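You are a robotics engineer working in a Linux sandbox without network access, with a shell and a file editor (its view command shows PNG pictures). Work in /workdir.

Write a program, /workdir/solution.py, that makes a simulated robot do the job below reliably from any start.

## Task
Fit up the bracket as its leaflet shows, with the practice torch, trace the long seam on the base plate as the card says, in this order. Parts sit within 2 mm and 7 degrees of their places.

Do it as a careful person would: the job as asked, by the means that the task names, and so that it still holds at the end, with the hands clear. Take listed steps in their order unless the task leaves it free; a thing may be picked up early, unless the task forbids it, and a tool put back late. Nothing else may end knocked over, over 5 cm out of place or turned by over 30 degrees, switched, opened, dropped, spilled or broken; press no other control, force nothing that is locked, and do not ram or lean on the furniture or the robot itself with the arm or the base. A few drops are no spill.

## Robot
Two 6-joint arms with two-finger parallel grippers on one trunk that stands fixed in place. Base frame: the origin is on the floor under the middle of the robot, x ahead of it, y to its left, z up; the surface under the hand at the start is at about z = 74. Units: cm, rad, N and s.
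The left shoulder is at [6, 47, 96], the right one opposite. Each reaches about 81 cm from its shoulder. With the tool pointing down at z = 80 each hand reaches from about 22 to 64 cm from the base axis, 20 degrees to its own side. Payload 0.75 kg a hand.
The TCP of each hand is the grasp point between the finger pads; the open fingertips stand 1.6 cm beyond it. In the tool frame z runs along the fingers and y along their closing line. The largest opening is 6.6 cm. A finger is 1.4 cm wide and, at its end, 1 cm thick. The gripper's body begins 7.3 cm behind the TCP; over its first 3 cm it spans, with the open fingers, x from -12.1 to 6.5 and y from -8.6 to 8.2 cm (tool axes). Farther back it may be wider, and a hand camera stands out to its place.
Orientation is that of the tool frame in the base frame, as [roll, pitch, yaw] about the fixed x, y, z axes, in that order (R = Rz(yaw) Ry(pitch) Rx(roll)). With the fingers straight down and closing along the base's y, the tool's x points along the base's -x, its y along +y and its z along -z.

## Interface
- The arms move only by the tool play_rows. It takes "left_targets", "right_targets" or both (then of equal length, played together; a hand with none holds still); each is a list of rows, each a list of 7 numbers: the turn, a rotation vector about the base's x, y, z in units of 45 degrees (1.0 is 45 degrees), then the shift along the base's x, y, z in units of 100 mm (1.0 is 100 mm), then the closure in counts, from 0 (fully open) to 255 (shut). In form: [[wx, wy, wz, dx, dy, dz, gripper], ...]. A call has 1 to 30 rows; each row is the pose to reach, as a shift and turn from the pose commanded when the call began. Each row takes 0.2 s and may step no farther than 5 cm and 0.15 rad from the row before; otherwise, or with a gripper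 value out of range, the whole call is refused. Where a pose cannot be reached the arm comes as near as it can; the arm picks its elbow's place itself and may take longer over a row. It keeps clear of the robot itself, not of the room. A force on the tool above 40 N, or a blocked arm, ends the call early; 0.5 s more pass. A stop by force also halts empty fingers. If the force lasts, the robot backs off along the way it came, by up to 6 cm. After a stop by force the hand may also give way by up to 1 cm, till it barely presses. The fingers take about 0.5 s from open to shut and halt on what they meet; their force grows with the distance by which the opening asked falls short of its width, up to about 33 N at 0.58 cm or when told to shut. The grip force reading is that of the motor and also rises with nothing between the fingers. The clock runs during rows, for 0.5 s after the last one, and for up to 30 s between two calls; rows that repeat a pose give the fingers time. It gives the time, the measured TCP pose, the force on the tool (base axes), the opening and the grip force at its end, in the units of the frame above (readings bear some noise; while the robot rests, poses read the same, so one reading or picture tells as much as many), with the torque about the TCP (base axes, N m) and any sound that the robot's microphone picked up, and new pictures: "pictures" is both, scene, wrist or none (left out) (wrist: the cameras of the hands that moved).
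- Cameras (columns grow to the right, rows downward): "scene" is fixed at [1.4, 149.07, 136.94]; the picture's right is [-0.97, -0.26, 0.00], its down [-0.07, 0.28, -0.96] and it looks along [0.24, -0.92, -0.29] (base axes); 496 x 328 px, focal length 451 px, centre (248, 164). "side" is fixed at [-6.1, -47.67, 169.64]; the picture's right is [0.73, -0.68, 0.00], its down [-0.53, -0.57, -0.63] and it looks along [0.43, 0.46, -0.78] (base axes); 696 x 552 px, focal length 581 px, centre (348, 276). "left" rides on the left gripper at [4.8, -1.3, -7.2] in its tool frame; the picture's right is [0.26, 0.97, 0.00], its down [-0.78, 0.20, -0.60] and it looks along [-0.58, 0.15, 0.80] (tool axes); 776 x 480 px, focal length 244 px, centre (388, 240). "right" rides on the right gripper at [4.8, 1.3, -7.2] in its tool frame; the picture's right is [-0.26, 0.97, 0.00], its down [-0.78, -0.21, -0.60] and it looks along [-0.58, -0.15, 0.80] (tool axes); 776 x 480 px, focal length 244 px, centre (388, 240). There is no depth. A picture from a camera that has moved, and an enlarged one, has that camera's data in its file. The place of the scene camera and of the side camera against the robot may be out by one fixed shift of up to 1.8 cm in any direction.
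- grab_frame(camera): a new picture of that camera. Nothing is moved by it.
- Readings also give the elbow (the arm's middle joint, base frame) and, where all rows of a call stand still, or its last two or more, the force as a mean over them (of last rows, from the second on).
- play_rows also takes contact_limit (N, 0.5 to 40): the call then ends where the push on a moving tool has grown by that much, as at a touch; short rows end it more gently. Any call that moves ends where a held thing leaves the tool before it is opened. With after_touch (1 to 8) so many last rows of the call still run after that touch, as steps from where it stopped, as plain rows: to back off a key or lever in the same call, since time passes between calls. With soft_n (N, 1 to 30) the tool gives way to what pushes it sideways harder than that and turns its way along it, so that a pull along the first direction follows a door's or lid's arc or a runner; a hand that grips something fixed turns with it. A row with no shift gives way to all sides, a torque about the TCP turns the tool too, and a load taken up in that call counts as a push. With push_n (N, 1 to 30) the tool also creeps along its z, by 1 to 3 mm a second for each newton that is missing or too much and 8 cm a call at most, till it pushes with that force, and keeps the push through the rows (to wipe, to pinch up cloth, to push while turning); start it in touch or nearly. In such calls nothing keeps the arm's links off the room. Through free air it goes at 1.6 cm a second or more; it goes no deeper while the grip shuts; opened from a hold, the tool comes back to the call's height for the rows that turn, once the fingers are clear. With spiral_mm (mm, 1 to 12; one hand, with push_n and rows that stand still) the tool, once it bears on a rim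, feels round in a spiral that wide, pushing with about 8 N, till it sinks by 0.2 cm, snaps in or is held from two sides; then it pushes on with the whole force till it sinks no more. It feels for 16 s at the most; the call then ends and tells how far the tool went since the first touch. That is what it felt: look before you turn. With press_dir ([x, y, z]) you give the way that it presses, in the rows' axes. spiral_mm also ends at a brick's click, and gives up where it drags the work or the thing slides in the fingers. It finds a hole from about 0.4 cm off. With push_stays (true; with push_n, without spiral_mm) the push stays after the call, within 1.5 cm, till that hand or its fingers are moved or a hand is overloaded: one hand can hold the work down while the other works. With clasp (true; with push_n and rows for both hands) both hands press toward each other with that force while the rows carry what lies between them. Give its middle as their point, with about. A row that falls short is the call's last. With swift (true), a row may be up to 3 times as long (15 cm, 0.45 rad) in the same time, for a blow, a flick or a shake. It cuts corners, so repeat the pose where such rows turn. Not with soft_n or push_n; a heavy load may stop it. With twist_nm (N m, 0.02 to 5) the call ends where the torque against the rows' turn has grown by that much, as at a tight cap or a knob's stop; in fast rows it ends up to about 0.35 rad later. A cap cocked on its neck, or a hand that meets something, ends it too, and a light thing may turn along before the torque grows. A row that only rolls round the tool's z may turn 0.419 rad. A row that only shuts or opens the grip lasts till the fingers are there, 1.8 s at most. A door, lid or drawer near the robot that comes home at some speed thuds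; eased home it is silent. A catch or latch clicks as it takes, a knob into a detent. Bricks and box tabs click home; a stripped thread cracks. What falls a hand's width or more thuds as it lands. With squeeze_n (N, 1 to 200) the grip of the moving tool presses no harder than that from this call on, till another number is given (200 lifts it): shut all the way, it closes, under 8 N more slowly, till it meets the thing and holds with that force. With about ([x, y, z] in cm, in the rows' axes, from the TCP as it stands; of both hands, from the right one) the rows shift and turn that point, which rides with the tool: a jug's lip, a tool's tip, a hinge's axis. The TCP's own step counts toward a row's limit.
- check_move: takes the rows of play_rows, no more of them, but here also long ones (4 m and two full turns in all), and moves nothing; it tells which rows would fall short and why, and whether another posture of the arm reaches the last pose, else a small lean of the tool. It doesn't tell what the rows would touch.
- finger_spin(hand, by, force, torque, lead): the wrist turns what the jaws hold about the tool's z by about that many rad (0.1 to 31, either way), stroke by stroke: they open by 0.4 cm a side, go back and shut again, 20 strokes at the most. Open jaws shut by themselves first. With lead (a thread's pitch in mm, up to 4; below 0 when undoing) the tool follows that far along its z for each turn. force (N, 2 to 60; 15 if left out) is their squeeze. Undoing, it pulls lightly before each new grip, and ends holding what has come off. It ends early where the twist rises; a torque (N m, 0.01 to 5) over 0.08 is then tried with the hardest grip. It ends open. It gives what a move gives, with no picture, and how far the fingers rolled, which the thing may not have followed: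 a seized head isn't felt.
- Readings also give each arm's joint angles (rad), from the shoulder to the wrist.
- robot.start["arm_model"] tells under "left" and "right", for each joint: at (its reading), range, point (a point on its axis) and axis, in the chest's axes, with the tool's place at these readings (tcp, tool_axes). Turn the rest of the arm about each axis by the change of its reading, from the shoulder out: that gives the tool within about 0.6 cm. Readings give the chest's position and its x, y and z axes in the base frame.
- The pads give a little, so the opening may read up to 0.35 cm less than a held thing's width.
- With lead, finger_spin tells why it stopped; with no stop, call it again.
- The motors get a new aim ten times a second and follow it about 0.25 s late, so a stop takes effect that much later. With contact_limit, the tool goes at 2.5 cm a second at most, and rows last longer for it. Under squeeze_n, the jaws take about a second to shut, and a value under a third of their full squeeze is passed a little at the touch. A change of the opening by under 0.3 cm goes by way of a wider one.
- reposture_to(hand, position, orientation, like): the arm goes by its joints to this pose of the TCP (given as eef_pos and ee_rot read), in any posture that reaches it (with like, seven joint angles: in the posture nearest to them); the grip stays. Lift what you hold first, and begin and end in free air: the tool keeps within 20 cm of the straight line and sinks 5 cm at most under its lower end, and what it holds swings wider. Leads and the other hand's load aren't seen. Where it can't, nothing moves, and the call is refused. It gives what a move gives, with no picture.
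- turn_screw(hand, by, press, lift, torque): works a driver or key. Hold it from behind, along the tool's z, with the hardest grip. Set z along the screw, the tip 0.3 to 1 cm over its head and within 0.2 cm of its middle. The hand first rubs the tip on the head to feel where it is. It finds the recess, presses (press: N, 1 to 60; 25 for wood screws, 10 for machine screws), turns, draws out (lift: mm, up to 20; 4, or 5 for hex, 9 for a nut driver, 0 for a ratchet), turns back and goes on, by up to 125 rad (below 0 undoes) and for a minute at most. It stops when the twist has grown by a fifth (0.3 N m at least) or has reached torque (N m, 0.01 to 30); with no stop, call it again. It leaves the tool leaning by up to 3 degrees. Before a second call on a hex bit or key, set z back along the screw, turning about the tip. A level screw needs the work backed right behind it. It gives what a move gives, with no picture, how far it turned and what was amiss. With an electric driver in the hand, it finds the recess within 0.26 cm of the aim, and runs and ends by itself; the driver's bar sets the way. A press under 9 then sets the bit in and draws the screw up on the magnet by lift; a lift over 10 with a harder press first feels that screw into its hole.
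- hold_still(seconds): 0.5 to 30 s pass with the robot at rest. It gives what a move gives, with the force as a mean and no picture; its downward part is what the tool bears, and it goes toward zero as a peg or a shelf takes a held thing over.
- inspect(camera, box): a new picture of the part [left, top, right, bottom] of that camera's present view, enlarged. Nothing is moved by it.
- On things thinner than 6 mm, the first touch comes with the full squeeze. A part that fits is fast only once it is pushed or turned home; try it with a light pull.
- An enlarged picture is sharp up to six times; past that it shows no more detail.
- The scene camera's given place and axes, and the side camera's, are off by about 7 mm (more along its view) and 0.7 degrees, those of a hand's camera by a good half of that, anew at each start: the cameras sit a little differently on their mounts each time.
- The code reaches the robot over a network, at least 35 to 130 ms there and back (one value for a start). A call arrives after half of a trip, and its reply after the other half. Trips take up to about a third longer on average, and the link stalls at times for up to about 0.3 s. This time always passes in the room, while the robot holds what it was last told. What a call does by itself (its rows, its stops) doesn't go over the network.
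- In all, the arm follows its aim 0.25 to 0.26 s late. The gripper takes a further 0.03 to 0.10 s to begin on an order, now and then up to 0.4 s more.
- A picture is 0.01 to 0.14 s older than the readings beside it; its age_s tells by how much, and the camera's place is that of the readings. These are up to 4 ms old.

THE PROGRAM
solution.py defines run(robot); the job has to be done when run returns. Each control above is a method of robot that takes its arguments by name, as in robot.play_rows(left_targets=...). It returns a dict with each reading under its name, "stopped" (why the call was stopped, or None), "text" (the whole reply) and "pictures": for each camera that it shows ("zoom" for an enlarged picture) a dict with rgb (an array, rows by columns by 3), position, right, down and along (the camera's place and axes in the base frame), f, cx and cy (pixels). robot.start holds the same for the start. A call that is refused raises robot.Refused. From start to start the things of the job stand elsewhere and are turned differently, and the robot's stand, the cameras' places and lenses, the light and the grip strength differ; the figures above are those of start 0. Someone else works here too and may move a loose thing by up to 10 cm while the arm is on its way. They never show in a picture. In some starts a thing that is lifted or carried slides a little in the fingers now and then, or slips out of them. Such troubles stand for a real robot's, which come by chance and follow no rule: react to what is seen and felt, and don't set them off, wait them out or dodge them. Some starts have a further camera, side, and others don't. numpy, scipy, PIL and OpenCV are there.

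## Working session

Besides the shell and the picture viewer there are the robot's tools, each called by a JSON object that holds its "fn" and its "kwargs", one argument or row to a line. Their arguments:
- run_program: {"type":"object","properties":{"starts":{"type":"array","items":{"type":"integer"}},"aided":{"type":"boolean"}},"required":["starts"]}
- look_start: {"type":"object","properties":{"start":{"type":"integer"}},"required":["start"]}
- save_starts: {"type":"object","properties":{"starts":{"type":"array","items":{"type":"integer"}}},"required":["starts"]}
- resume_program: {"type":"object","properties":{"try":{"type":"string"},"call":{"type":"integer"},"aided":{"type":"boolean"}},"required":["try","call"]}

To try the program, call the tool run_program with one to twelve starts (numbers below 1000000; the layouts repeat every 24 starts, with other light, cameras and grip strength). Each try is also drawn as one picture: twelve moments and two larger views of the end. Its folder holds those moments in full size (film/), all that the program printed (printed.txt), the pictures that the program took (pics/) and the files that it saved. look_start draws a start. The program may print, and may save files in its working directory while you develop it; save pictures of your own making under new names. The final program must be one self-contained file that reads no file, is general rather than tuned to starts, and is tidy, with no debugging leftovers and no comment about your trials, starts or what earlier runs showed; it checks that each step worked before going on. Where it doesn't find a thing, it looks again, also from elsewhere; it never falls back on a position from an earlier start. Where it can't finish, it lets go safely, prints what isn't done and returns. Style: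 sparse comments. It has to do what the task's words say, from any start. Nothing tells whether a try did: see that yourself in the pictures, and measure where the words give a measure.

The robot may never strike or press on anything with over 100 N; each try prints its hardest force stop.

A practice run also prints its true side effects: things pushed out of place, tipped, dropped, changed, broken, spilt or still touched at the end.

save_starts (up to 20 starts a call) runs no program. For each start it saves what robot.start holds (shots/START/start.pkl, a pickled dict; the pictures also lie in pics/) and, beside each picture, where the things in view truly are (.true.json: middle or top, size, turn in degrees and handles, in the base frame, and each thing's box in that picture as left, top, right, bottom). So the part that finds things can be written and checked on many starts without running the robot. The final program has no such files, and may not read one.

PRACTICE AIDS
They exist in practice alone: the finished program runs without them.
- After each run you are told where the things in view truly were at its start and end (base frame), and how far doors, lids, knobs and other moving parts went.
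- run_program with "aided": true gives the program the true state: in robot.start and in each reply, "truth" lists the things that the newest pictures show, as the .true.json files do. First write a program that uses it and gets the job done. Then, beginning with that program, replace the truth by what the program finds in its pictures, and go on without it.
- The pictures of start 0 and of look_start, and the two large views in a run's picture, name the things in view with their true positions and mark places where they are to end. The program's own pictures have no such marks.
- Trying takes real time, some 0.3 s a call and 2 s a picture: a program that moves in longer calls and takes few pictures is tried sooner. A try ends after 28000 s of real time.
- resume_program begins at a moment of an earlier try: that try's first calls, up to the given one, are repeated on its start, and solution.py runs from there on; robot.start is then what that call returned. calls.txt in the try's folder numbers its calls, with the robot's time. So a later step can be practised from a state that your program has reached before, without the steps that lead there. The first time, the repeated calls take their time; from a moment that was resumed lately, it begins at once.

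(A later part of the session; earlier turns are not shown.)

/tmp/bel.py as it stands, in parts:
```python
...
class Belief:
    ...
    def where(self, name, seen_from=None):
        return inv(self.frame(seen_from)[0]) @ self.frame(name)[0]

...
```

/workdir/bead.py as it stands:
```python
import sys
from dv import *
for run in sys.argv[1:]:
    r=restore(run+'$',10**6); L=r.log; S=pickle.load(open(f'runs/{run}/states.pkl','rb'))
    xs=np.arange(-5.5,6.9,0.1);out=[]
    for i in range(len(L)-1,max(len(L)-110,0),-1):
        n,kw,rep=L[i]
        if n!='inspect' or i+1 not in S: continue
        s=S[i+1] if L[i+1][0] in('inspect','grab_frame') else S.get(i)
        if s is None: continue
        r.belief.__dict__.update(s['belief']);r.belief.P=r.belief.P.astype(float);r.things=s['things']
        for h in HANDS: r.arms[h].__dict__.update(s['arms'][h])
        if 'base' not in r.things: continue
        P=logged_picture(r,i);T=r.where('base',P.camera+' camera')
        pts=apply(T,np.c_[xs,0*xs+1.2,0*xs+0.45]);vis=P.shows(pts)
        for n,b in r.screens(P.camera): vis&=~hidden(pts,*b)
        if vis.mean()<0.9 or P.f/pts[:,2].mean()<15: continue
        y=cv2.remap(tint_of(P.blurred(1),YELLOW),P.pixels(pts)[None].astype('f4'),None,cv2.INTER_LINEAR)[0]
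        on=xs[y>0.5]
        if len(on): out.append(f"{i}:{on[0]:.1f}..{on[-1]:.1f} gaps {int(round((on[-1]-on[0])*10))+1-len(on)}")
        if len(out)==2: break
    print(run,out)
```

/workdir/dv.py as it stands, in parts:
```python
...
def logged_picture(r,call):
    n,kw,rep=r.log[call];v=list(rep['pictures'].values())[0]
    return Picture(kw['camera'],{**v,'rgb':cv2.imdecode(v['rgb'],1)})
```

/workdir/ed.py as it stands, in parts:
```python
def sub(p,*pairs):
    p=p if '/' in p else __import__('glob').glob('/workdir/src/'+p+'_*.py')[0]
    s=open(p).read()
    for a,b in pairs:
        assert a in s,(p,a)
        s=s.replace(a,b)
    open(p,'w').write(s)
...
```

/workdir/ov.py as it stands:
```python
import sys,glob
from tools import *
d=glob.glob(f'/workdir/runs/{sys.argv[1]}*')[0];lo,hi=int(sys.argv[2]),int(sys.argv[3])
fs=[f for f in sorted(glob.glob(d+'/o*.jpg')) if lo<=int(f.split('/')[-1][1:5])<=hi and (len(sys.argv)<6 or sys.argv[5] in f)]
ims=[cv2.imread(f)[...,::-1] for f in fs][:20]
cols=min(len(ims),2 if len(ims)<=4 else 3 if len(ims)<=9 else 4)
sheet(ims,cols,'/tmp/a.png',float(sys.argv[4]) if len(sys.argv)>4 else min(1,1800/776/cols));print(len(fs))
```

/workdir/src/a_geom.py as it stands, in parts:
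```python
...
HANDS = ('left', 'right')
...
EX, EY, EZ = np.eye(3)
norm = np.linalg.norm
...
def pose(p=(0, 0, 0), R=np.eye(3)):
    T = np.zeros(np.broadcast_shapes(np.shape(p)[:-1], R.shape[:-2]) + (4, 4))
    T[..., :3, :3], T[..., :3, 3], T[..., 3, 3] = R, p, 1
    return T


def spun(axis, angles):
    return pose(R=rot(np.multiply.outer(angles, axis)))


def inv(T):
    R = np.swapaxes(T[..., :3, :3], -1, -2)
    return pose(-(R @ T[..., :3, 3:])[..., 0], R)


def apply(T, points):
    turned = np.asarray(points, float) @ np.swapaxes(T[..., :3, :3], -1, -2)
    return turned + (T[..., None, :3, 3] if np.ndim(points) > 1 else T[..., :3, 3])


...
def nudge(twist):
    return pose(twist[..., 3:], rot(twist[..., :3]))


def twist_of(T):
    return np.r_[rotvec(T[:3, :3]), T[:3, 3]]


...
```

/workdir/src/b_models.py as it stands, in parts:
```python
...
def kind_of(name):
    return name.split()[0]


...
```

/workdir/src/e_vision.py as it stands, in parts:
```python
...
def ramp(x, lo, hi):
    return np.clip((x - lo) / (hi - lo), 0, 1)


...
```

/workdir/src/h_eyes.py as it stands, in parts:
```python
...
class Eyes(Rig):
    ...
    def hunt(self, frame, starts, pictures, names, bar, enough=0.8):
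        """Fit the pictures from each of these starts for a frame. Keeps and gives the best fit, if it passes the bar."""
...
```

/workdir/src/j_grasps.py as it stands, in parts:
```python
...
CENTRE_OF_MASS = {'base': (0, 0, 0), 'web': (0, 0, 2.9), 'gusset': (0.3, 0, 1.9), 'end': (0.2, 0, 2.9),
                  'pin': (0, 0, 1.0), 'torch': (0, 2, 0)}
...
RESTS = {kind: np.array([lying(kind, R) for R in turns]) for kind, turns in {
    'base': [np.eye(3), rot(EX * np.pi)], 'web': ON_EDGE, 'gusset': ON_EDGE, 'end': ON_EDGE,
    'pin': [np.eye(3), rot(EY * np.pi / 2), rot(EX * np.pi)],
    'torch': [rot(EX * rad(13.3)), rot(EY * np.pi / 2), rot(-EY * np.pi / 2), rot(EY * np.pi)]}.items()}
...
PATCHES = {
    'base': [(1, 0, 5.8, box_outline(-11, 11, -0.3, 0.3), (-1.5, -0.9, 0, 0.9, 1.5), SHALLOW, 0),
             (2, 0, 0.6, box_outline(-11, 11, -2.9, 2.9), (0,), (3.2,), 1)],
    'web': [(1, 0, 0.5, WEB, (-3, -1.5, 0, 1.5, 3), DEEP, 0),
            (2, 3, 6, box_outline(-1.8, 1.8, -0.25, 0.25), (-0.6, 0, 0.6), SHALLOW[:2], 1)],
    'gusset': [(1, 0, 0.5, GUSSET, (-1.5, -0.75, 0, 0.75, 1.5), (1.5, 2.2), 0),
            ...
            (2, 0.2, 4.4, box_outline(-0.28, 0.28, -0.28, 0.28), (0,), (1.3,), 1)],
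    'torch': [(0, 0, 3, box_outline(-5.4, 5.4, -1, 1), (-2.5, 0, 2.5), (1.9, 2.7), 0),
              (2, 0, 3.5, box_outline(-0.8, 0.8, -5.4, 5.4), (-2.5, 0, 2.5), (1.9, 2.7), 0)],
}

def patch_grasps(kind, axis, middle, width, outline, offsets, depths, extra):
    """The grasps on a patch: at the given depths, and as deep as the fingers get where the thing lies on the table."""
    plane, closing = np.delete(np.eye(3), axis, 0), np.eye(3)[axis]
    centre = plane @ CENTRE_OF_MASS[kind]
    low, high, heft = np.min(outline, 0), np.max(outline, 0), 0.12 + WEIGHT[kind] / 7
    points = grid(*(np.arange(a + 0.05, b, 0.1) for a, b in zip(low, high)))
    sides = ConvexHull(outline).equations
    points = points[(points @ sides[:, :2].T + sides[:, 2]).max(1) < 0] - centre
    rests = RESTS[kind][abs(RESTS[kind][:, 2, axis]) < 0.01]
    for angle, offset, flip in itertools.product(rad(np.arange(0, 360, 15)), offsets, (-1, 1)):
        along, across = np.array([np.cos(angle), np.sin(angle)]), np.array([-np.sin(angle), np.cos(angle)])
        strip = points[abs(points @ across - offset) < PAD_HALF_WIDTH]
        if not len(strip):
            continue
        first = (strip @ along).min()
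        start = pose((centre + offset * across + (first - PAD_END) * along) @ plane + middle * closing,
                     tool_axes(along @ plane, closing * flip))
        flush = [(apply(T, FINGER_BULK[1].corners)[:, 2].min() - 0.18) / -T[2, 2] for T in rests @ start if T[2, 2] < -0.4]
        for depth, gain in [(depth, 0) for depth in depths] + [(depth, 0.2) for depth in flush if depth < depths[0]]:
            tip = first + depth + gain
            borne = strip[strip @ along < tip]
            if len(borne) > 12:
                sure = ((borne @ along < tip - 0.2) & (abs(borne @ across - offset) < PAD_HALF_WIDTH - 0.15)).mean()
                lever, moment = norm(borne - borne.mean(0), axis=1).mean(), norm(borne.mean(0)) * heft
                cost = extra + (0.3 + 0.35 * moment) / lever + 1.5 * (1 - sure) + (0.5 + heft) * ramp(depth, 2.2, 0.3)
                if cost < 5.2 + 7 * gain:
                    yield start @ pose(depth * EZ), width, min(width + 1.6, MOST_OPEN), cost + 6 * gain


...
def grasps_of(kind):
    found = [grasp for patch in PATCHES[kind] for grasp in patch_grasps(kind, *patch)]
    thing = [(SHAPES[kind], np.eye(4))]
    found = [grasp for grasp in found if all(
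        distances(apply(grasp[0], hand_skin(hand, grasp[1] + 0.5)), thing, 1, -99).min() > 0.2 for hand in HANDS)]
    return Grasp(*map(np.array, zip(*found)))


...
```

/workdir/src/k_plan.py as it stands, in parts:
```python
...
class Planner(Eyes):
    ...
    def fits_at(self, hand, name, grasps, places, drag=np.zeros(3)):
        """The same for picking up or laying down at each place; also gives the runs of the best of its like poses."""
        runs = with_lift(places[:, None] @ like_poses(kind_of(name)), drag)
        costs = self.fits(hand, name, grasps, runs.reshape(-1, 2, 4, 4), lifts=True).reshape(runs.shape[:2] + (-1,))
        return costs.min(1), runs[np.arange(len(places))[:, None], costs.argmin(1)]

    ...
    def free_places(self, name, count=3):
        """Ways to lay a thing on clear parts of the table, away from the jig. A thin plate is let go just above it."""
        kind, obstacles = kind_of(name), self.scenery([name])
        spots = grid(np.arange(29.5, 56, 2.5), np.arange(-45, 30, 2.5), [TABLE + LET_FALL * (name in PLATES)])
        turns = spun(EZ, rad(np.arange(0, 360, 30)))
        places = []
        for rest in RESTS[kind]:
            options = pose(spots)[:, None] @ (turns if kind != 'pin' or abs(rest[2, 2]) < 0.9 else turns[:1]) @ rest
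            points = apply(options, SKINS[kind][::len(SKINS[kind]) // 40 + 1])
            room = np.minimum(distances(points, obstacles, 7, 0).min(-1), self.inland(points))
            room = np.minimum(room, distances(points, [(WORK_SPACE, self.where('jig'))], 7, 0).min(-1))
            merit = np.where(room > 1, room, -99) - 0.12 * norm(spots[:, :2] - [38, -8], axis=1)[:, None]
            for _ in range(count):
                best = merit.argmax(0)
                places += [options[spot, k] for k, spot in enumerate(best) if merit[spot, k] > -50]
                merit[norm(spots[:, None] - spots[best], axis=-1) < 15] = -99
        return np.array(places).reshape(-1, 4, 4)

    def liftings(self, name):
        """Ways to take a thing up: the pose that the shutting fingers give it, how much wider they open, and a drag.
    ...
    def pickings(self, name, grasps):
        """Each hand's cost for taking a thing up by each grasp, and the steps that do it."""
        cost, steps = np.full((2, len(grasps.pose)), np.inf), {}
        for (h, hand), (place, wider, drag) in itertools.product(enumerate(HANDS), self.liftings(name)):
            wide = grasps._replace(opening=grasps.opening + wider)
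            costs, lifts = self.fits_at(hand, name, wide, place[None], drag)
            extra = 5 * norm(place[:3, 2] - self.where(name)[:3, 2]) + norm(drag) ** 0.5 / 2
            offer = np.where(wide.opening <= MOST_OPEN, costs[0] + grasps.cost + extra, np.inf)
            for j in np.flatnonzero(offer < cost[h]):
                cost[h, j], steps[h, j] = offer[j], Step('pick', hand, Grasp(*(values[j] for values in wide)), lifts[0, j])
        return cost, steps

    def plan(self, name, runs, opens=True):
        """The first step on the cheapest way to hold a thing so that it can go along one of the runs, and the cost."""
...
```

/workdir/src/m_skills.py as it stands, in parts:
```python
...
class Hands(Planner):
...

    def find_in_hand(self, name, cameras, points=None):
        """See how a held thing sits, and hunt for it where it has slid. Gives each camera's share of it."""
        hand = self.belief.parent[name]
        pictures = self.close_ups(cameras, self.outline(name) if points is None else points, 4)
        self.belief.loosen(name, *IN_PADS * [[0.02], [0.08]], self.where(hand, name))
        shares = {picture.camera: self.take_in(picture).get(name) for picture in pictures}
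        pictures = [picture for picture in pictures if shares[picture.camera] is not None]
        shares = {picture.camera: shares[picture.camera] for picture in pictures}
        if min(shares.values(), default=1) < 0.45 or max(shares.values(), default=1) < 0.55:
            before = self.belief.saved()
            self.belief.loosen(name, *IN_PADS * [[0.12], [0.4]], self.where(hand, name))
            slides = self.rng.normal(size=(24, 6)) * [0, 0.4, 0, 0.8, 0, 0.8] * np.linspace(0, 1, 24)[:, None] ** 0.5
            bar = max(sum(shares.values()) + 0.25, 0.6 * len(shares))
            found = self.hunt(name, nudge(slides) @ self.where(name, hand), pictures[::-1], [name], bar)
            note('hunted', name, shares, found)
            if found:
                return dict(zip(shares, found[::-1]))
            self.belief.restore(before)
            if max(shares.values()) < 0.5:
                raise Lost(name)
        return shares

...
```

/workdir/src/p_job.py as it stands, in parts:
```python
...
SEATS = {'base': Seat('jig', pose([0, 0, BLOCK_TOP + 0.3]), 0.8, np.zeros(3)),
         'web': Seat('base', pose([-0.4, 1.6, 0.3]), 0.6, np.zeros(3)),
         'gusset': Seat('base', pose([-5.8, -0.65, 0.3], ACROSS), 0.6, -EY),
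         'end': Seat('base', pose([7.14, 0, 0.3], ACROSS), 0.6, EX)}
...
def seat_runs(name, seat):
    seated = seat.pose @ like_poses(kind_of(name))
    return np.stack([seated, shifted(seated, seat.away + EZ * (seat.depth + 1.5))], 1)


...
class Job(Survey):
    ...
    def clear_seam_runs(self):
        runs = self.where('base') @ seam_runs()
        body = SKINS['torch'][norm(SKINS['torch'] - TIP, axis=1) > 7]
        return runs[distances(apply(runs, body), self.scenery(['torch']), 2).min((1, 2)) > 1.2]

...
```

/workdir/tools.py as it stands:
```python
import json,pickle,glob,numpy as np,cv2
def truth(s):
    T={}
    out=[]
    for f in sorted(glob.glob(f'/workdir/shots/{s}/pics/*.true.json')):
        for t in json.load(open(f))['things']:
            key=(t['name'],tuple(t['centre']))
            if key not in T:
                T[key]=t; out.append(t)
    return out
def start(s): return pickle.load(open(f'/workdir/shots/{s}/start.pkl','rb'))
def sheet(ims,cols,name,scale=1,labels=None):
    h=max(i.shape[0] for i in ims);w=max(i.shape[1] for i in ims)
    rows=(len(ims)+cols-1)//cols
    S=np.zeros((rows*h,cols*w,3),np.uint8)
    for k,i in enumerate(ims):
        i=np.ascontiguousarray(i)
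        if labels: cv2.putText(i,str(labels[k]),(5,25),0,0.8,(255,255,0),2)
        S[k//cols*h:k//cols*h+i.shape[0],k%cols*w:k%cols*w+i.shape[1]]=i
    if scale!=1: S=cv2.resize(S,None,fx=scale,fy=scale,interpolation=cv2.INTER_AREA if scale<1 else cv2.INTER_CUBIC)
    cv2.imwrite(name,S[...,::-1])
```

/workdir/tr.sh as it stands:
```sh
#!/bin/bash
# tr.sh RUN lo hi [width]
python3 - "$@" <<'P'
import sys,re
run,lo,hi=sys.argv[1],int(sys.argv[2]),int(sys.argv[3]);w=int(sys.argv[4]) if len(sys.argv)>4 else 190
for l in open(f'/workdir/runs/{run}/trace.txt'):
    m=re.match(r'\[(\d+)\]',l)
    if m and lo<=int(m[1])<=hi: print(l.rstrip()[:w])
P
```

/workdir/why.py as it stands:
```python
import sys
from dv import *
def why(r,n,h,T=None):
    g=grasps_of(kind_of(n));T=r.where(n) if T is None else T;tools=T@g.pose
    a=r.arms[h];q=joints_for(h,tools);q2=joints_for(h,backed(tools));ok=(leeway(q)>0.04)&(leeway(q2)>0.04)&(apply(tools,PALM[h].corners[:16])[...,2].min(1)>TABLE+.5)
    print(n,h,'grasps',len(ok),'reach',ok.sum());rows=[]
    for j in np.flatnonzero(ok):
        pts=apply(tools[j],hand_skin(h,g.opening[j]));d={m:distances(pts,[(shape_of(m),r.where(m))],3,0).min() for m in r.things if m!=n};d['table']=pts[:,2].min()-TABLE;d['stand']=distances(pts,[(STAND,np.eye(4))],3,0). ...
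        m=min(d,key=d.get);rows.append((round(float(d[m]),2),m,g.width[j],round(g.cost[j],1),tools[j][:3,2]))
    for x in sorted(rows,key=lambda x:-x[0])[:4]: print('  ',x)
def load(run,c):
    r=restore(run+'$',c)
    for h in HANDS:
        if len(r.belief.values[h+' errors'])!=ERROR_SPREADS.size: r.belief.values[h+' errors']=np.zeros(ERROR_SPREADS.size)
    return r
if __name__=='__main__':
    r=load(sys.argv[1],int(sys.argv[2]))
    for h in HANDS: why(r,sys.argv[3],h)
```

```bash
cd /workdir && python3 why.py 033_start105 451 torch; python3 ov.py 033_start105 456 462; cat src/b_models.py | sed -n 1,141p
```

```text
torch left grasps 399 reach 0
torch right grasps 399 reach 53
   (-0.09, 'jig', np.float64(3.5), np.float64(2.3), array([ 0.71, -0.01, -0.71]))
   (-0.16, 'jig', np.float64(3.5), np.float64(2.2), array([ 0.5 , -0.01, -0.86]))
   (-0.19, 'jig', np.float64(3.5), np.float64(1.4), array([ 0.71, -0.01, -0.71]))
   (-0.29, 'jig', np.float64(3.5), np.float64(1.4), array([ 0.71, -0.01, -0.71]))
3


# ---------------------------------------------------------------- the things, in their own frames (cm)

RED, BLUE, TEAL, COPPER, YELLOW, CREAM, STEEL, BLACK = range(1, 9)
BLOCK_TOP = 2.8
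PIN_HOLES = (-9.7, 9.7)
SLOTS = [(-6.11, -5.5, -1.46, 0.25), (-4.66, -2.15, 1.29, 1.9), (1.35, 3.86, 1.29, 1.9), (6.83, 7.44, -1.86, 0.85)]
NOZZLE = unit([0, 1, -1])
TIP = np.array([0, 17.35, -6.95])


def jig_shape():
    s = Shape()
    s.solid(np.vstack([grid((-13.47, 13.47), (-5.46, 5.46), (0, 0.9)), oblong(-13.37, 13.37, -5.38, 5.38, 1)]), 0.06, BLUE)
    s.outline(oblong(-5, 5, -5.2, -3.8, 1), EZ, 0.03).paint(BLUE, grid((-6.5, 0, 6.5), (-2.5, 4), (1,)))
    for k in (-1, 1):
        s.solid(grid((8.4 * k, 11.8 * k), (-3.7, 3.7), (1, BLOCK_TOP)))
        s.outline(ring([9.7 * k, 0, BLOCK_TOP], EZ, 0.48), EZ)
        profile = [(0, 0), (0.65, 0), (0.65, 0.78), (0.31, 0.78), (0, 0.38)]
        s.solid(np.array([[(11.08 + a) * k, y, BLOCK_TOP + z] for a, z in profile for y in (-1.2, 1.2)]), 0.04)
        for side in (-1, 1):
            s.solid(np.array([[x * k, (2.98 + a) * side, BLOCK_TOP + z] for a, z in profile for x in (9.2, 10.8)]), 0.04)
    return s


def board_shape():
    s = Shape(0.15).solid(grid((-12, 12), (-14.5, 14.5), (0, 1.2)), 0.04, CREAM)
    s.paint(CREAM, grid((-10, 0, 10), (-3, 7), (1.2,))).paint(-CREAM, ring([0, 0, 0], EZ, 19, 8))
    for k in (-1, 1):
        s.solid(grid((8.0 * k, 9.0 * k), (-13.0, -6.0), (1.2, 2.4)), None)
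        s.solid(rod([9.5 * k, 1.5, 1.2], [9.5 * k, 1.5, 3.4], 0.9), 0.04)
        s.outline(ring([9.5 * k, 1.5, 3.4], EZ, 0.47), EZ, 0.04)
    behind_web = (s.marks[:, 1] > 14) & (abs(s.marks[:, 0]) < 8)
    s.marks = s.marks[~behind_web]
    return s


def base_shape():
    s = Shape().solid(grid((-11, 11), (-2.9, 2.9), (-0.3, 0.3))).paint(STEEL, grid((-8.3, 0, 8.3), (-1.7, 1.7), (0,)))
    for k in (-1, 1):
        for slot in SLOTS:
            s.outline(oblong(*slot, 0.3 * k), EZ * k)
        for x in PIN_HOLES:
            s.outline(ring([x, 0, 0.3 * k], EZ, 0.48), EZ * k)
    return s


def plate_shape(outline, tabs):
    s = Shape().solid(slab(outline)).paint(STEEL, (slab(outline)[::2] + slab(outline).mean(0)) / 2)
    for a, b in tabs:
        foot = grid((a + 0.12, b - 0.12), (-0.15, 0.15), (-0.6,))
        s.solid(np.vstack([grid((a, b), (-0.25, 0.25), (0, -0.35)), foot]), 0.04)
    return s


def pin_shape():
    s = Shape(0.05).solid(np.vstack([rod([0, 0, 0], [0, 0, 2.25], 0.89), ring([0, 0, 2.4], EZ, 0.8)]), 0.03, RED)
    s.paint(RED, grid((-0.3, 0.3), (0,), (0.5, 1.9)))
    return s.solid(np.vstack([rod([0, 0, 0], [0, 0, -1.85], 0.4), ring([0, 0, -2], EZ, 0.28)]), 0.03)


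def torch_shape():
    s = Shape()
    ball = unit(np.array([v for v in itertools.product((-1, 0, 1), repeat=3) if any(v)]))
    s.solid((grid((-0.67, 0.67), (-5.5, 5.37), (-0.94, 0.94))[:, None] + 0.82 * ball).reshape(-1, 3), 0.04, TEAL, smooth=True)
    s.solid(rod([0, -6.2, 0], [0, -8.5, 0], 1.41, 1.1), 0.06, smooth=True)
    s.solid(rod([0, 6, 0], [0, 7.1, 0], 1.0), None)
    back = [TIP - NOZZLE * d for d in (7.19, 3.1, 1.38, 0.15)]
    s.tube([[0, 7.1, 0], [0, 8.9, 0], [0, 10, -0.12], [0, 11, -0.62], back[0]], 0.68, 0.05)
    s.solid(np.vstack([rod(back[0], back[1], 0.95), ring(back[2], NOZZLE, 0.685)]), 0.03, COPPER)
    s.paint(TEAL, grid((0,), (-5, -2, 2, 5), (0,))).paint(COPPER, [TIP - NOZZLE * d for d in (2.5, 4.3, 6.2)])
    return s.solid(np.vstack([rod(back[2], back[3], 0.195, count=12), ring(TIP, NOZZLE, 0.08, 12)]), 0.02, YELLOW, True)


def rest_shape():
    s = Shape(0.15).solid(grid((-4, 4), (-7, 7), (0, 0.4)), 0.06)
    for k in (-1, 1):
        s.solid(grid((-2.2, 2.2), (4.8 * k, 5.6 * k), (0.4, 6.6)), 0.06)
        for side in (-1, 1):
            prong = [(1.7, 6.6), (2.2, 6.6), (1.7, 7.8), (2.4, 9.8), (2.9, 9.7)]
            s.solid(np.array([[x * side, y * k, z] for x, z in prong for y in (4.8, 5.6)]), 0.1)
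    return s.paint(BLACK, oblong(-3, 3, -5.5, 5.5, 0.4)).paint(-BLACK, ring([0, 0, 0], EZ, 10, 6) * [0.8, 1, 1])


def sign_shape(width):
    """A printed card that leans back on its foot."""
    def face(across, up):
        return np.array([[x * width / 2, -9.6 + 13.9 * y, 0.2 + 26.2 * y] for x, y in grid(across, up)])

    s = Shape(0.4).solid(np.vstack([face((-1, 1), (0, 1)) + 0.1 * EY, oblong(-width / 2, width / 2, -9.5, 9.6, 0)]), None)
    s.outline(face((-1, 1), (0, 1))[[0, 1, 3, 2]], unit([0, -26.2, 13.9]), 0.15)
    s.paint(CREAM, face((-0.85, 0, 0.85), (0.08, 0.45, 0.8))).paint(-CREAM, face((-1.12, -0.4, 0.4, 1.12), (-0.1, 1.08)))
    return s.paint(YELLOW if width < 40 else -YELLOW, face((-0.9, -0.3, 0.3, 0.9), (0.9, 0.97)))


def finger_shape(side):
    """A finger, with its pad in the plane y = 0."""
    p = np.array([[0.94, -0.01, 1.47], [-0.04, -0.03, 1.43], [-2.165, 0.56, -4.5], [1.67, 0.44, -2.5],
                  [0.305, 0.17, -0.285], [-1.19, 0.575, -4.5], [0.74, 0.395, -2.5], [0.91, 0.14, 1.55],
                  [1.72, 1.9, -2.5], [-0.04, 0.14, 1.5], [-2.6, 0.7, -5.8], [-2.6, 2.6, -5.8], [1.9, 0.6, -3.5],
                  [1.9, 2.3, -3.5]]) * [1, side, 1]
    s = Shape()
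    for a, b in ((0, 1), (1, 2), (0, 3), (4, 5), (4, 6)):
        s.edge(p[a], p[b], -EY * side, -EY * side)
    s.edge(p[7], p[8], EX, EX)
    return s, Shape().solid(p, None).solid(KNUCKLE * [1, side, 1], None)


KNUCKLE = np.array([[x, y, z] for x, z in ((1.8, -3.3), (2.65, -4.6), (2.7, -5.5), (2.3, -6.3), (1.6, -7.3), (-2.6, -7.3),
                                           (-2.6, -5.5)) for y in (0.65, 2.6)])
FINGERS = {side: finger_shape(side) for side in (-1, 1)}
FINGER_BULK = {side: Shape().solid(np.array([[x, y * side, z] for z, xs, ys in (
    (1.6, (-0.7, 0.9), (0, 1.0)), (-1.6, (-1.2, 1.5), (0, 1.6)), (-3.5, (-1.9, 1.9), (0.5, 2.3)),
    (-5.5, (-2.6, 2.7), (0.65, 2.6)), (-7.3, (-2.6, 2.3), (0.65, 2.6))) for x in xs for y in ys]), None) for side in (-1, 1)}
GUSSET = [(-1.85, 0), (1.85, 0), (1.85, 5.15), (0.83, 5.15), (-1.85, 1.4)]
END_PLATE = [(-2.6, 0), (2.6, 0), (2.6, 6.6), (-0.07, 6.6), (-2.6, 3.4)]
WEB = [(-7.2, 0), (7.2, 0), (7.2, 6), (-7.2, 6)]
SHAPES = {
    'jig': jig_shape(), 'board': board_shape(), 'base': base_shape(), 'pin': pin_shape(), 'torch': torch_shape(),
    'rest': rest_shape(), 'leaflet': sign_shape(42), 'card': sign_shape(30),
    'web': plate_shape(WEB, [(-4.2, -1.8), (1.8, 4.2)]),
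    'gusset': plate_shape(GUSSET, [(-0.8, 0.8)]),
    'end': plate_shape(END_PLATE, [(-1.8, 0.8)]),
}
FIXTURES = ('jig', 'card', 'leaflet', 'board', 'rest')
SIGNS = ('card', 'leaflet')
PLATES = ('web', 'gusset', 'end')
WEIGHT = {'base': 5.9, 'web': 3.4, 'gusset': 0.55, 'end': 1.2, 'pin': 0.2, 'torch': 3.4}
ACROSS = rot(EZ * np.pi / 2)
ON_BOARD = {'base': pose([0, -9.5, 2.7]), 'web': pose([0, 12, 1.2]),
            'gusset': pose([-3.2, 1.5, 1.2], ACROSS), 'end': pose([3.2, 2.0, 1.2], ACROSS)}
SKINS = {kind: shape.skin(0.9) for kind, shape in SHAPES.items() if kind not in SIGNS}


def kind_of(name):
    return name.split()[0]


def shape_of(name):
    return SHAPES[kind_of(name)]
```

View /tmp/a.png

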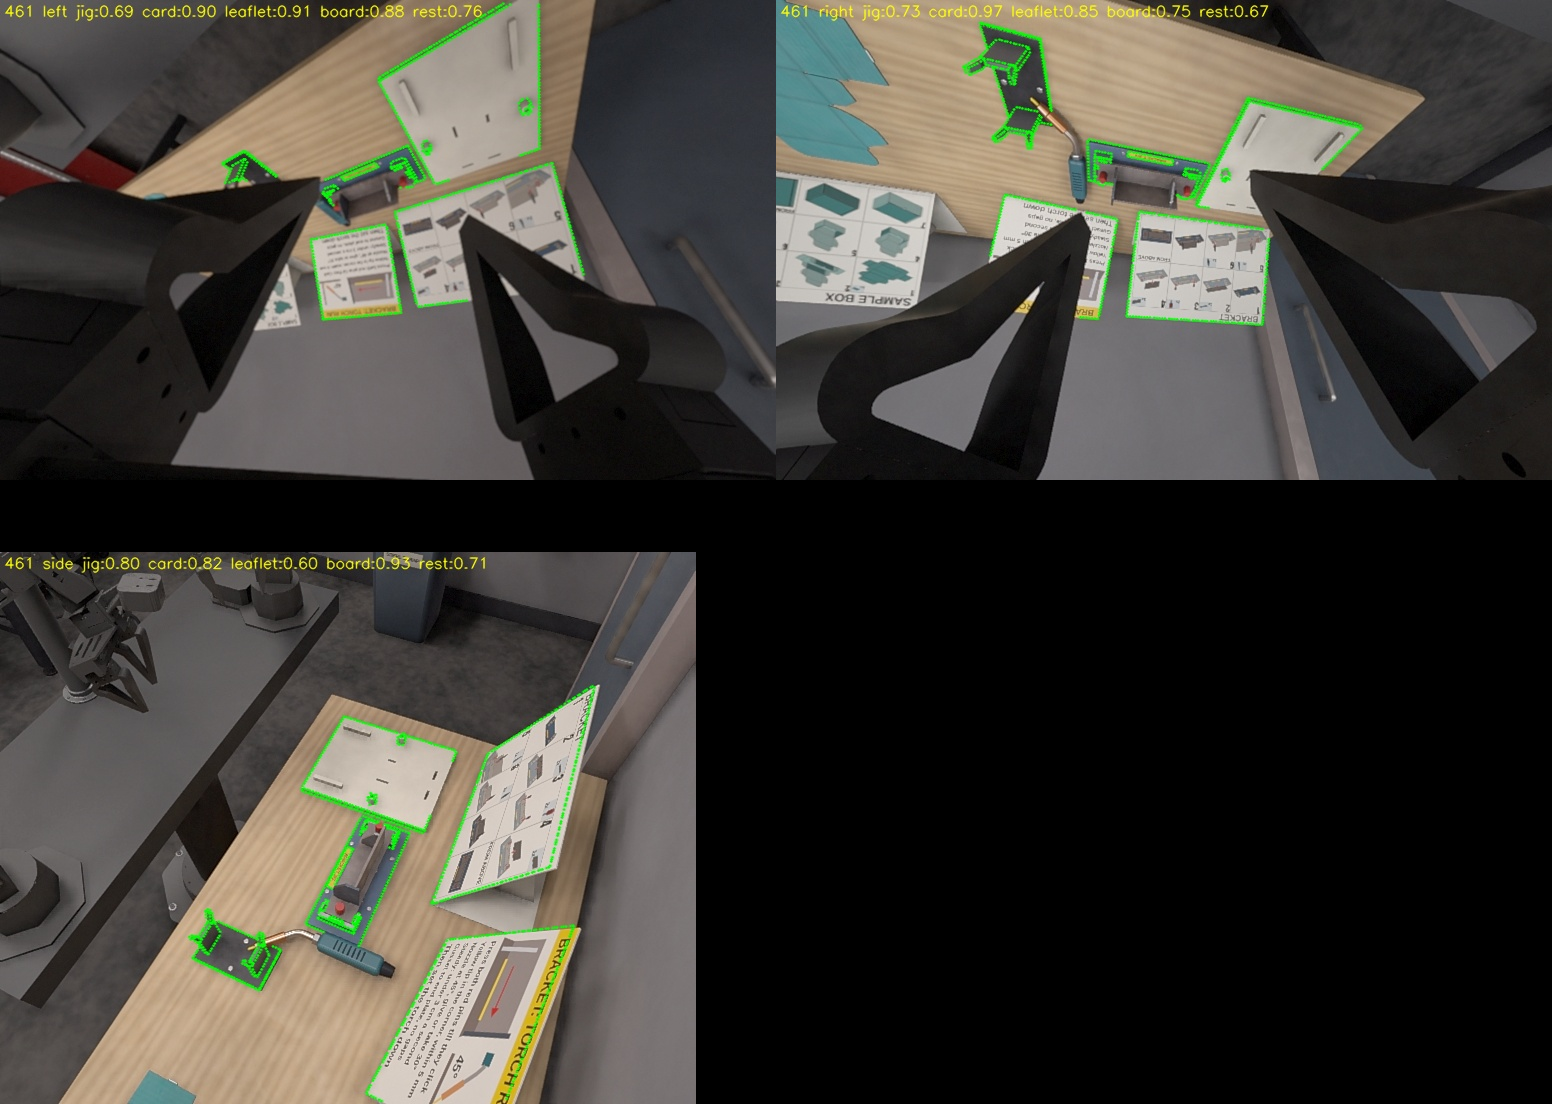

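```bash
cd /workdir && cat ed.py && cat > /tmp/e1.py <<'E'
import sys; sys.path.insert(0,'/workdir')
from ed import *
sub('j',
("""                cost = extra + (0.3 + 0.35 * moment) / lever + 1.5 * (1 - sure) + (0.5 + heft) * ramp(depth, 2.2, 0.3)
""","""                cost = extra + (0.3 + 0.35 * moment) / lever + 1.5 * (1 - sure) + (0.5 + heft) * ramp(depth, 2.2, 0.3)
                cost += 1.2 * max(moment / lever - 4, 0)
"""),
("""(-2.5, 0, 2.5), (1.9, 2.7), 0)],
}""","""(-2.5, 0, 2.5), (1.05, 1.9, 2.7), 0)],
}"""),
("""(-2.5, 0, 2.5), (1.9, 2.7), 0),
              (2,""","""(-2.5, 0, 2.5), (1.3, 1.9, 2.7), 0),
              (2,"""))
sub('k',
("""        for rest in RESTS[kind]:
            options""","""        for rest in RESTS[kind][:3]:
            options"""),
("""        for (h, hand), (place, wider, drag) in itertools.product(enumerate(HANDS), self.liftings(name)):
            wide = grasps._replace(opening=grasps.opening + wider)
            costs, lifts = self.fits_at(hand, name, wide, place[None], drag)
            extra = 5 * norm(place[:3, 2] - self.where(name)[:3, 2]) + norm(drag) ** 0.5 / 2
""","""        ways = [(*way, spare) for way in self.liftings(name) for spare in (1.6, 0.8) if spare > 1 or not way[2].any()]
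        for (h, hand), (place, wider, drag, spare) in itertools.product(enumerate(HANDS), ways):
            wide = grasps._replace(opening=np.minimum(grasps.opening, grasps.width + spare) + wider)
            costs, lifts = self.fits_at(hand, name, wide, place[None], drag)
            extra = 5 * norm(place[:3, 2] - self.where(name)[:3, 2]) + norm(drag) ** 0.5 / 2 + 1.7 * (1.6 - spare)
"""))
sub('m',
("""            found = self.hunt(name, nudge(slides) @ self.where(name, hand), pictures[::-1], [name], bar)
""","""            starts = np.concatenate([nudge(slides), self.droops(name)]) @ self.where(name, hand)
            found = self.hunt(name, starts, pictures[::-1], [name], bar)
"""),
("""    def find_in_hand(self""","""    def droops(self, name):
        \"\"\"Turns of a held thing in the pads, on its way to hanging from them.\"\"\"
        hand, pads = self.belief.parent[name], pose(0.6 * EZ)
        lever, down = apply(inv(pads) @ self.where(name, hand), CENTRE_OF_MASS[kind_of(name)]), -self.where(hand)[2, :3]
        angle = np.angle((down[2] + 1j * down[0]) / (lever[2] + 1j * lever[0]))
        return pads @ spun(EY, np.linspace(0, angle, int(abs(angle) / 0.13) + 2)[1:]) @ inv(pads)

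    def find_in_hand(self"""))
E
python3 /tmp/e1.py; python3 why.py 033_start105 451 torch; cat > /tmp/t.py <<'E'
from why import *
import dv,time
dv.note=lambda *a:print(*a)
for k in PATCHES: print(k,len(grasps_of(k).pose))
r=load('033_start105',451);t=time.time();s,c=r.plan('torch',r.clear_seam_runs(),False);print(s.action,s.hand,s.grasp[1:],s.grasp.pose[:3,2:].T,c,time.time()-t)
r=load('033_start97',49);t=time.time();s,c=r.plan('base',r.where('jig')@seat_runs('base',SEATS['base']));print(s.action,s.hand,s.grasp[1:],s.grasp.pose[:3,2:].T,c,time.time()-t)
r=load('033_start97',64)
r.close_ups=lambda *a:[logged_picture(r,64),logged_picture(r,65)]
T=r.where('base','left');t=time.time()
try: print(r.find_in_hand('base',['left','right']))
except Lost: print('lost')
print(twist_of(r.where('base','left')@inv(T)),time.time()-t)
E
PYTHONPATH=. python3 /tmp/t.py; python3 bead.py runs/033_start98 runs/033_start96
```

```text
def sub(p,*pairs):
    p=p if '/' in p else __import__('glob').glob('/workdir/src/'+p+'_*.py')[0]
    s=open(p).read()
    for a,b in pairs:
        assert a in s,(p,a)
        s=s.replace(a,b)
    open(p,'w').write(s)
def between_marks(p,a,b,new):
    p=p if '/' in p else __import__('glob').glob('/workdir/src/'+p+'_*.py')[0]
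    s=open(p).read();i=s.index(a);j=s.index(b,i) if b else len(s)
    open(p,'w').write(s[:i]+new+s[j:])
torch left grasps 524 reach 0
torch right grasps 524 reach 74
   (0.15, 'end', np.float64(3.5), np.float64(2.9), array([ 0.  , -0.01, -1.  ]))
   (0.15, 'end', np.float64(3.5), np.float64(2.9), array([ 0.  , -0.01, -1.  ]))
   (0.05, 'end', np.float64(3.5), np.float64(1.9), array([ 0.  , -0.01, -1.  ]))
   (0.04, 'end', np.float64(3.5), np.float64(1.9), array([ 0.  , -0.01, -1.  ]))Traceback (most recent call last):
  File "/tmp/t.py", line 1, in <module>
    from why import *
  File "/workdir/why.py", line 2, in <module>
    from dv import *
  File "/workdir/dv.py", line 2, in <module>
    from tools import *
  File "/workdir/tools.py", line 1, in <module>
    import json,pickle,glob,numpy as np,cv2
ModuleNotFoundError: No module named 'cv2'
Traceback (most recent call last):
  File "/workdir/bead.py", line 4, in <module>
    r=restore(run+'$',10**6); L=r.log; S=pickle.load(open(f'runs/{run}/states.pkl','rb'))
  File "/workdir/dv.py", line 16, in restore
    d=glob.glob(f'/workdir/runs/{run}*'.replace('$*',''))[0];L=pickle.load(open(d+'/log.pkl','rb'));S=pickle.load(open(d+'/states.pkl','rb'))
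      ~~~~~~~~~~~~~~~~~~~~~~~~~~~~~~~~~~~~~~~~~~~~~~~~~~~^^^
IndexError: list index out of range
```

```bash
cd /workdir && sed -i '1i import sys; sys.path.insert(0,"/workdir")' /tmp/t.py && python3 /tmp/t.py; python3 bead.py 033_start98 033_start96; cat bead.py
```

```text
base 688
web 564
gusset 914
end 952
pin 724
torch 524
pick right (np.float64(3.5), np.float64(4.3), np.float64(2.2962095437570333)) [[ 0.87 -0.5   0.  ]
 [-1.54  2.89  0.  ]] 10.320894992112212 4.353350400924683
pick left (np.float64(5.8), np.float64(6.6), np.float64(2.9684074455412603)) [[ 0.87  0.   -0.5 ]
 [-2.87  0.    0.62]] 9.120749043493666 2.1066691875457764
hunted base {'left': np.float64(0.17168789920589195)} None
lost
[ 0.  0.  0. -0.  0.  0.] 14.619162559509277
033_start98 []
033_start96 ['534:-4.2..5.5 gaps 0', '532:-4.2..5.4 gaps 8']
import sys
from dv import *
for run in sys.argv[1:]:
    r=restore(run+'$',10**6); L=r.log; S=pickle.load(open(f'runs/{run}/states.pkl','rb'))
    xs=np.arange(-5.5,6.9,0.1);out=[]
    for i in range(len(L)-1,max(len(L)-110,0),-1):
        n,kw,rep=L[i]
        if n!='inspect' or i+1 not in S: continue
        s=S[i+1] if L[i+1][0] in('inspect','grab_frame') else S.get(i)
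        if s is None: continue
        r.belief.__dict__.update(s['belief']);r.belief.P=r.belief.P.astype(float);r.things=s['things']
        for h in HANDS: r.arms[h].__dict__.update(s['arms'][h])
        if 'base' not in r.things: continue
        P=logged_picture(r,i);T=r.where('base',P.camera+' camera')
        pts=apply(T,np.c_[xs,0*xs+1.2,0*xs+0.45]);vis=P.shows(pts)
        for n,b in r.screens(P.camera): vis&=~hidden(pts,*b)
        if vis.mean()<0.9 or P.f/pts[:,2].mean()<15: continue
        y=cv2.remap(tint_of(P.blurred(1),YELLOW),P.pixels(pts)[None].astype('f4'),None,cv2.INTER_LINEAR)[0]
        on=xs[y>0.5]
        if len(on): out.append(f"{i}:{on[0]:.1f}..{on[-1]:.1f} gaps {int(round((on[-1]-on[0])*10))+1-len(on)}")
        if len(out)==2: break
    print(run,out)
```

```bash
cd /workdir && sed -i "s/r=load('033_start97',64)/r=load('033_start97',65)/; /033_start105/d; /033_start97',49/d; /PATCHES/d" /tmp/t.py && python3 /tmp/t.py; grep -n -E "bead|misses" runs/033_start98/trace.txt; c=$(grep -E "\] misses" runs/033_start98/trace.txt | sed 's/\[\([0-9]*\)\].*/\1/'); bash tr.sh 033_start98 $c $((c+8)); python3 ov.py 033_start98 $c $((c+9)); ls runs/033_start98/film
```

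```text
hunted base {'left': np.float64(0.05415679684540453), 'right': np.float64(0.3265266720450857)} None
lost
[ 0. -0. -0.  0. -0. -0.] 20.927348852157593
512:[457] misses [0.34 0.29 0.26 0.29 0.3 ]
518:[461] bead 0.0 0.0
[457] slide right miss [-0.06 -0.06  0.06] F[-2.4 -1.5 -4.1]
[457] misses [0.34 0.29 0.26 0.29 0.3 ]
[460] see right x3.2 jig:0.74/0.01 card:0.97/0.04 web:0.89/0.01 end:0.89/0.02 torch:0.62/0.01 pin 1:0.95/0.02
[460] see left x3.4 jig:0.94/0.06 card:0.92/0.12 rest:0.73/0.11 base:0.88/0.06 web:0.96/0.06 end:0.82/0.07 gusset:0.74/0.05 torch:0.83/0.07
[460] see side x6.0 jig:0.78/0.00 base:0.84/0.00 web:0.85/0.00 end:0.94/0.00
[460] watch left dist 30
[461] see left x3.4 jig:0.94/0.01 card:0.91/0.01 rest:0.73/0.01 base:0.86/0.01 web:0.95/0.01 end:0.82/0.01 gusset:0.76/0.01 torch:0.83/0.01
[461] bead 0.0 0.0
[464] see left x2.8 jig:0.92/0.00 card:0.85/0.00 rest:0.71/0.00 base:0.87/0.00 web:0.96/0.00 end:0.82/0.00 gusset:0.83/0.00 torch:0.82/0.01
[464] see side x5.0 jig:0.76/0.00 base:0.85/0.00 web:0.86/0.00 end:0.83/0.00 torch:0.95/0.00
[464] see right x2.5 jig:0.64/0.02 card:0.98/0.03 web:0.70/0.02 end:0.88/0.02 torch:0.67/0.01 pin 1:0.80/0.02
[464] hunt web ['web'] [0.96 0.87 0.83] [-0.  0.  1.]
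[464] hunt gusset ['gusset'] [0.85 0.   0.  ] [ 0. -0.  1.]
[464] hunt end ['end'] [0.83 0.83 0.89] [-0.  0.  1.]
7
00_0s.png
01_21s.png
02_78s.png
03_110s.png
04_163s.png
05_210s.png
06_318s.png
07_401s.png
08_554s.png
09_688s.png
10_910s.png
11_986s.png
```

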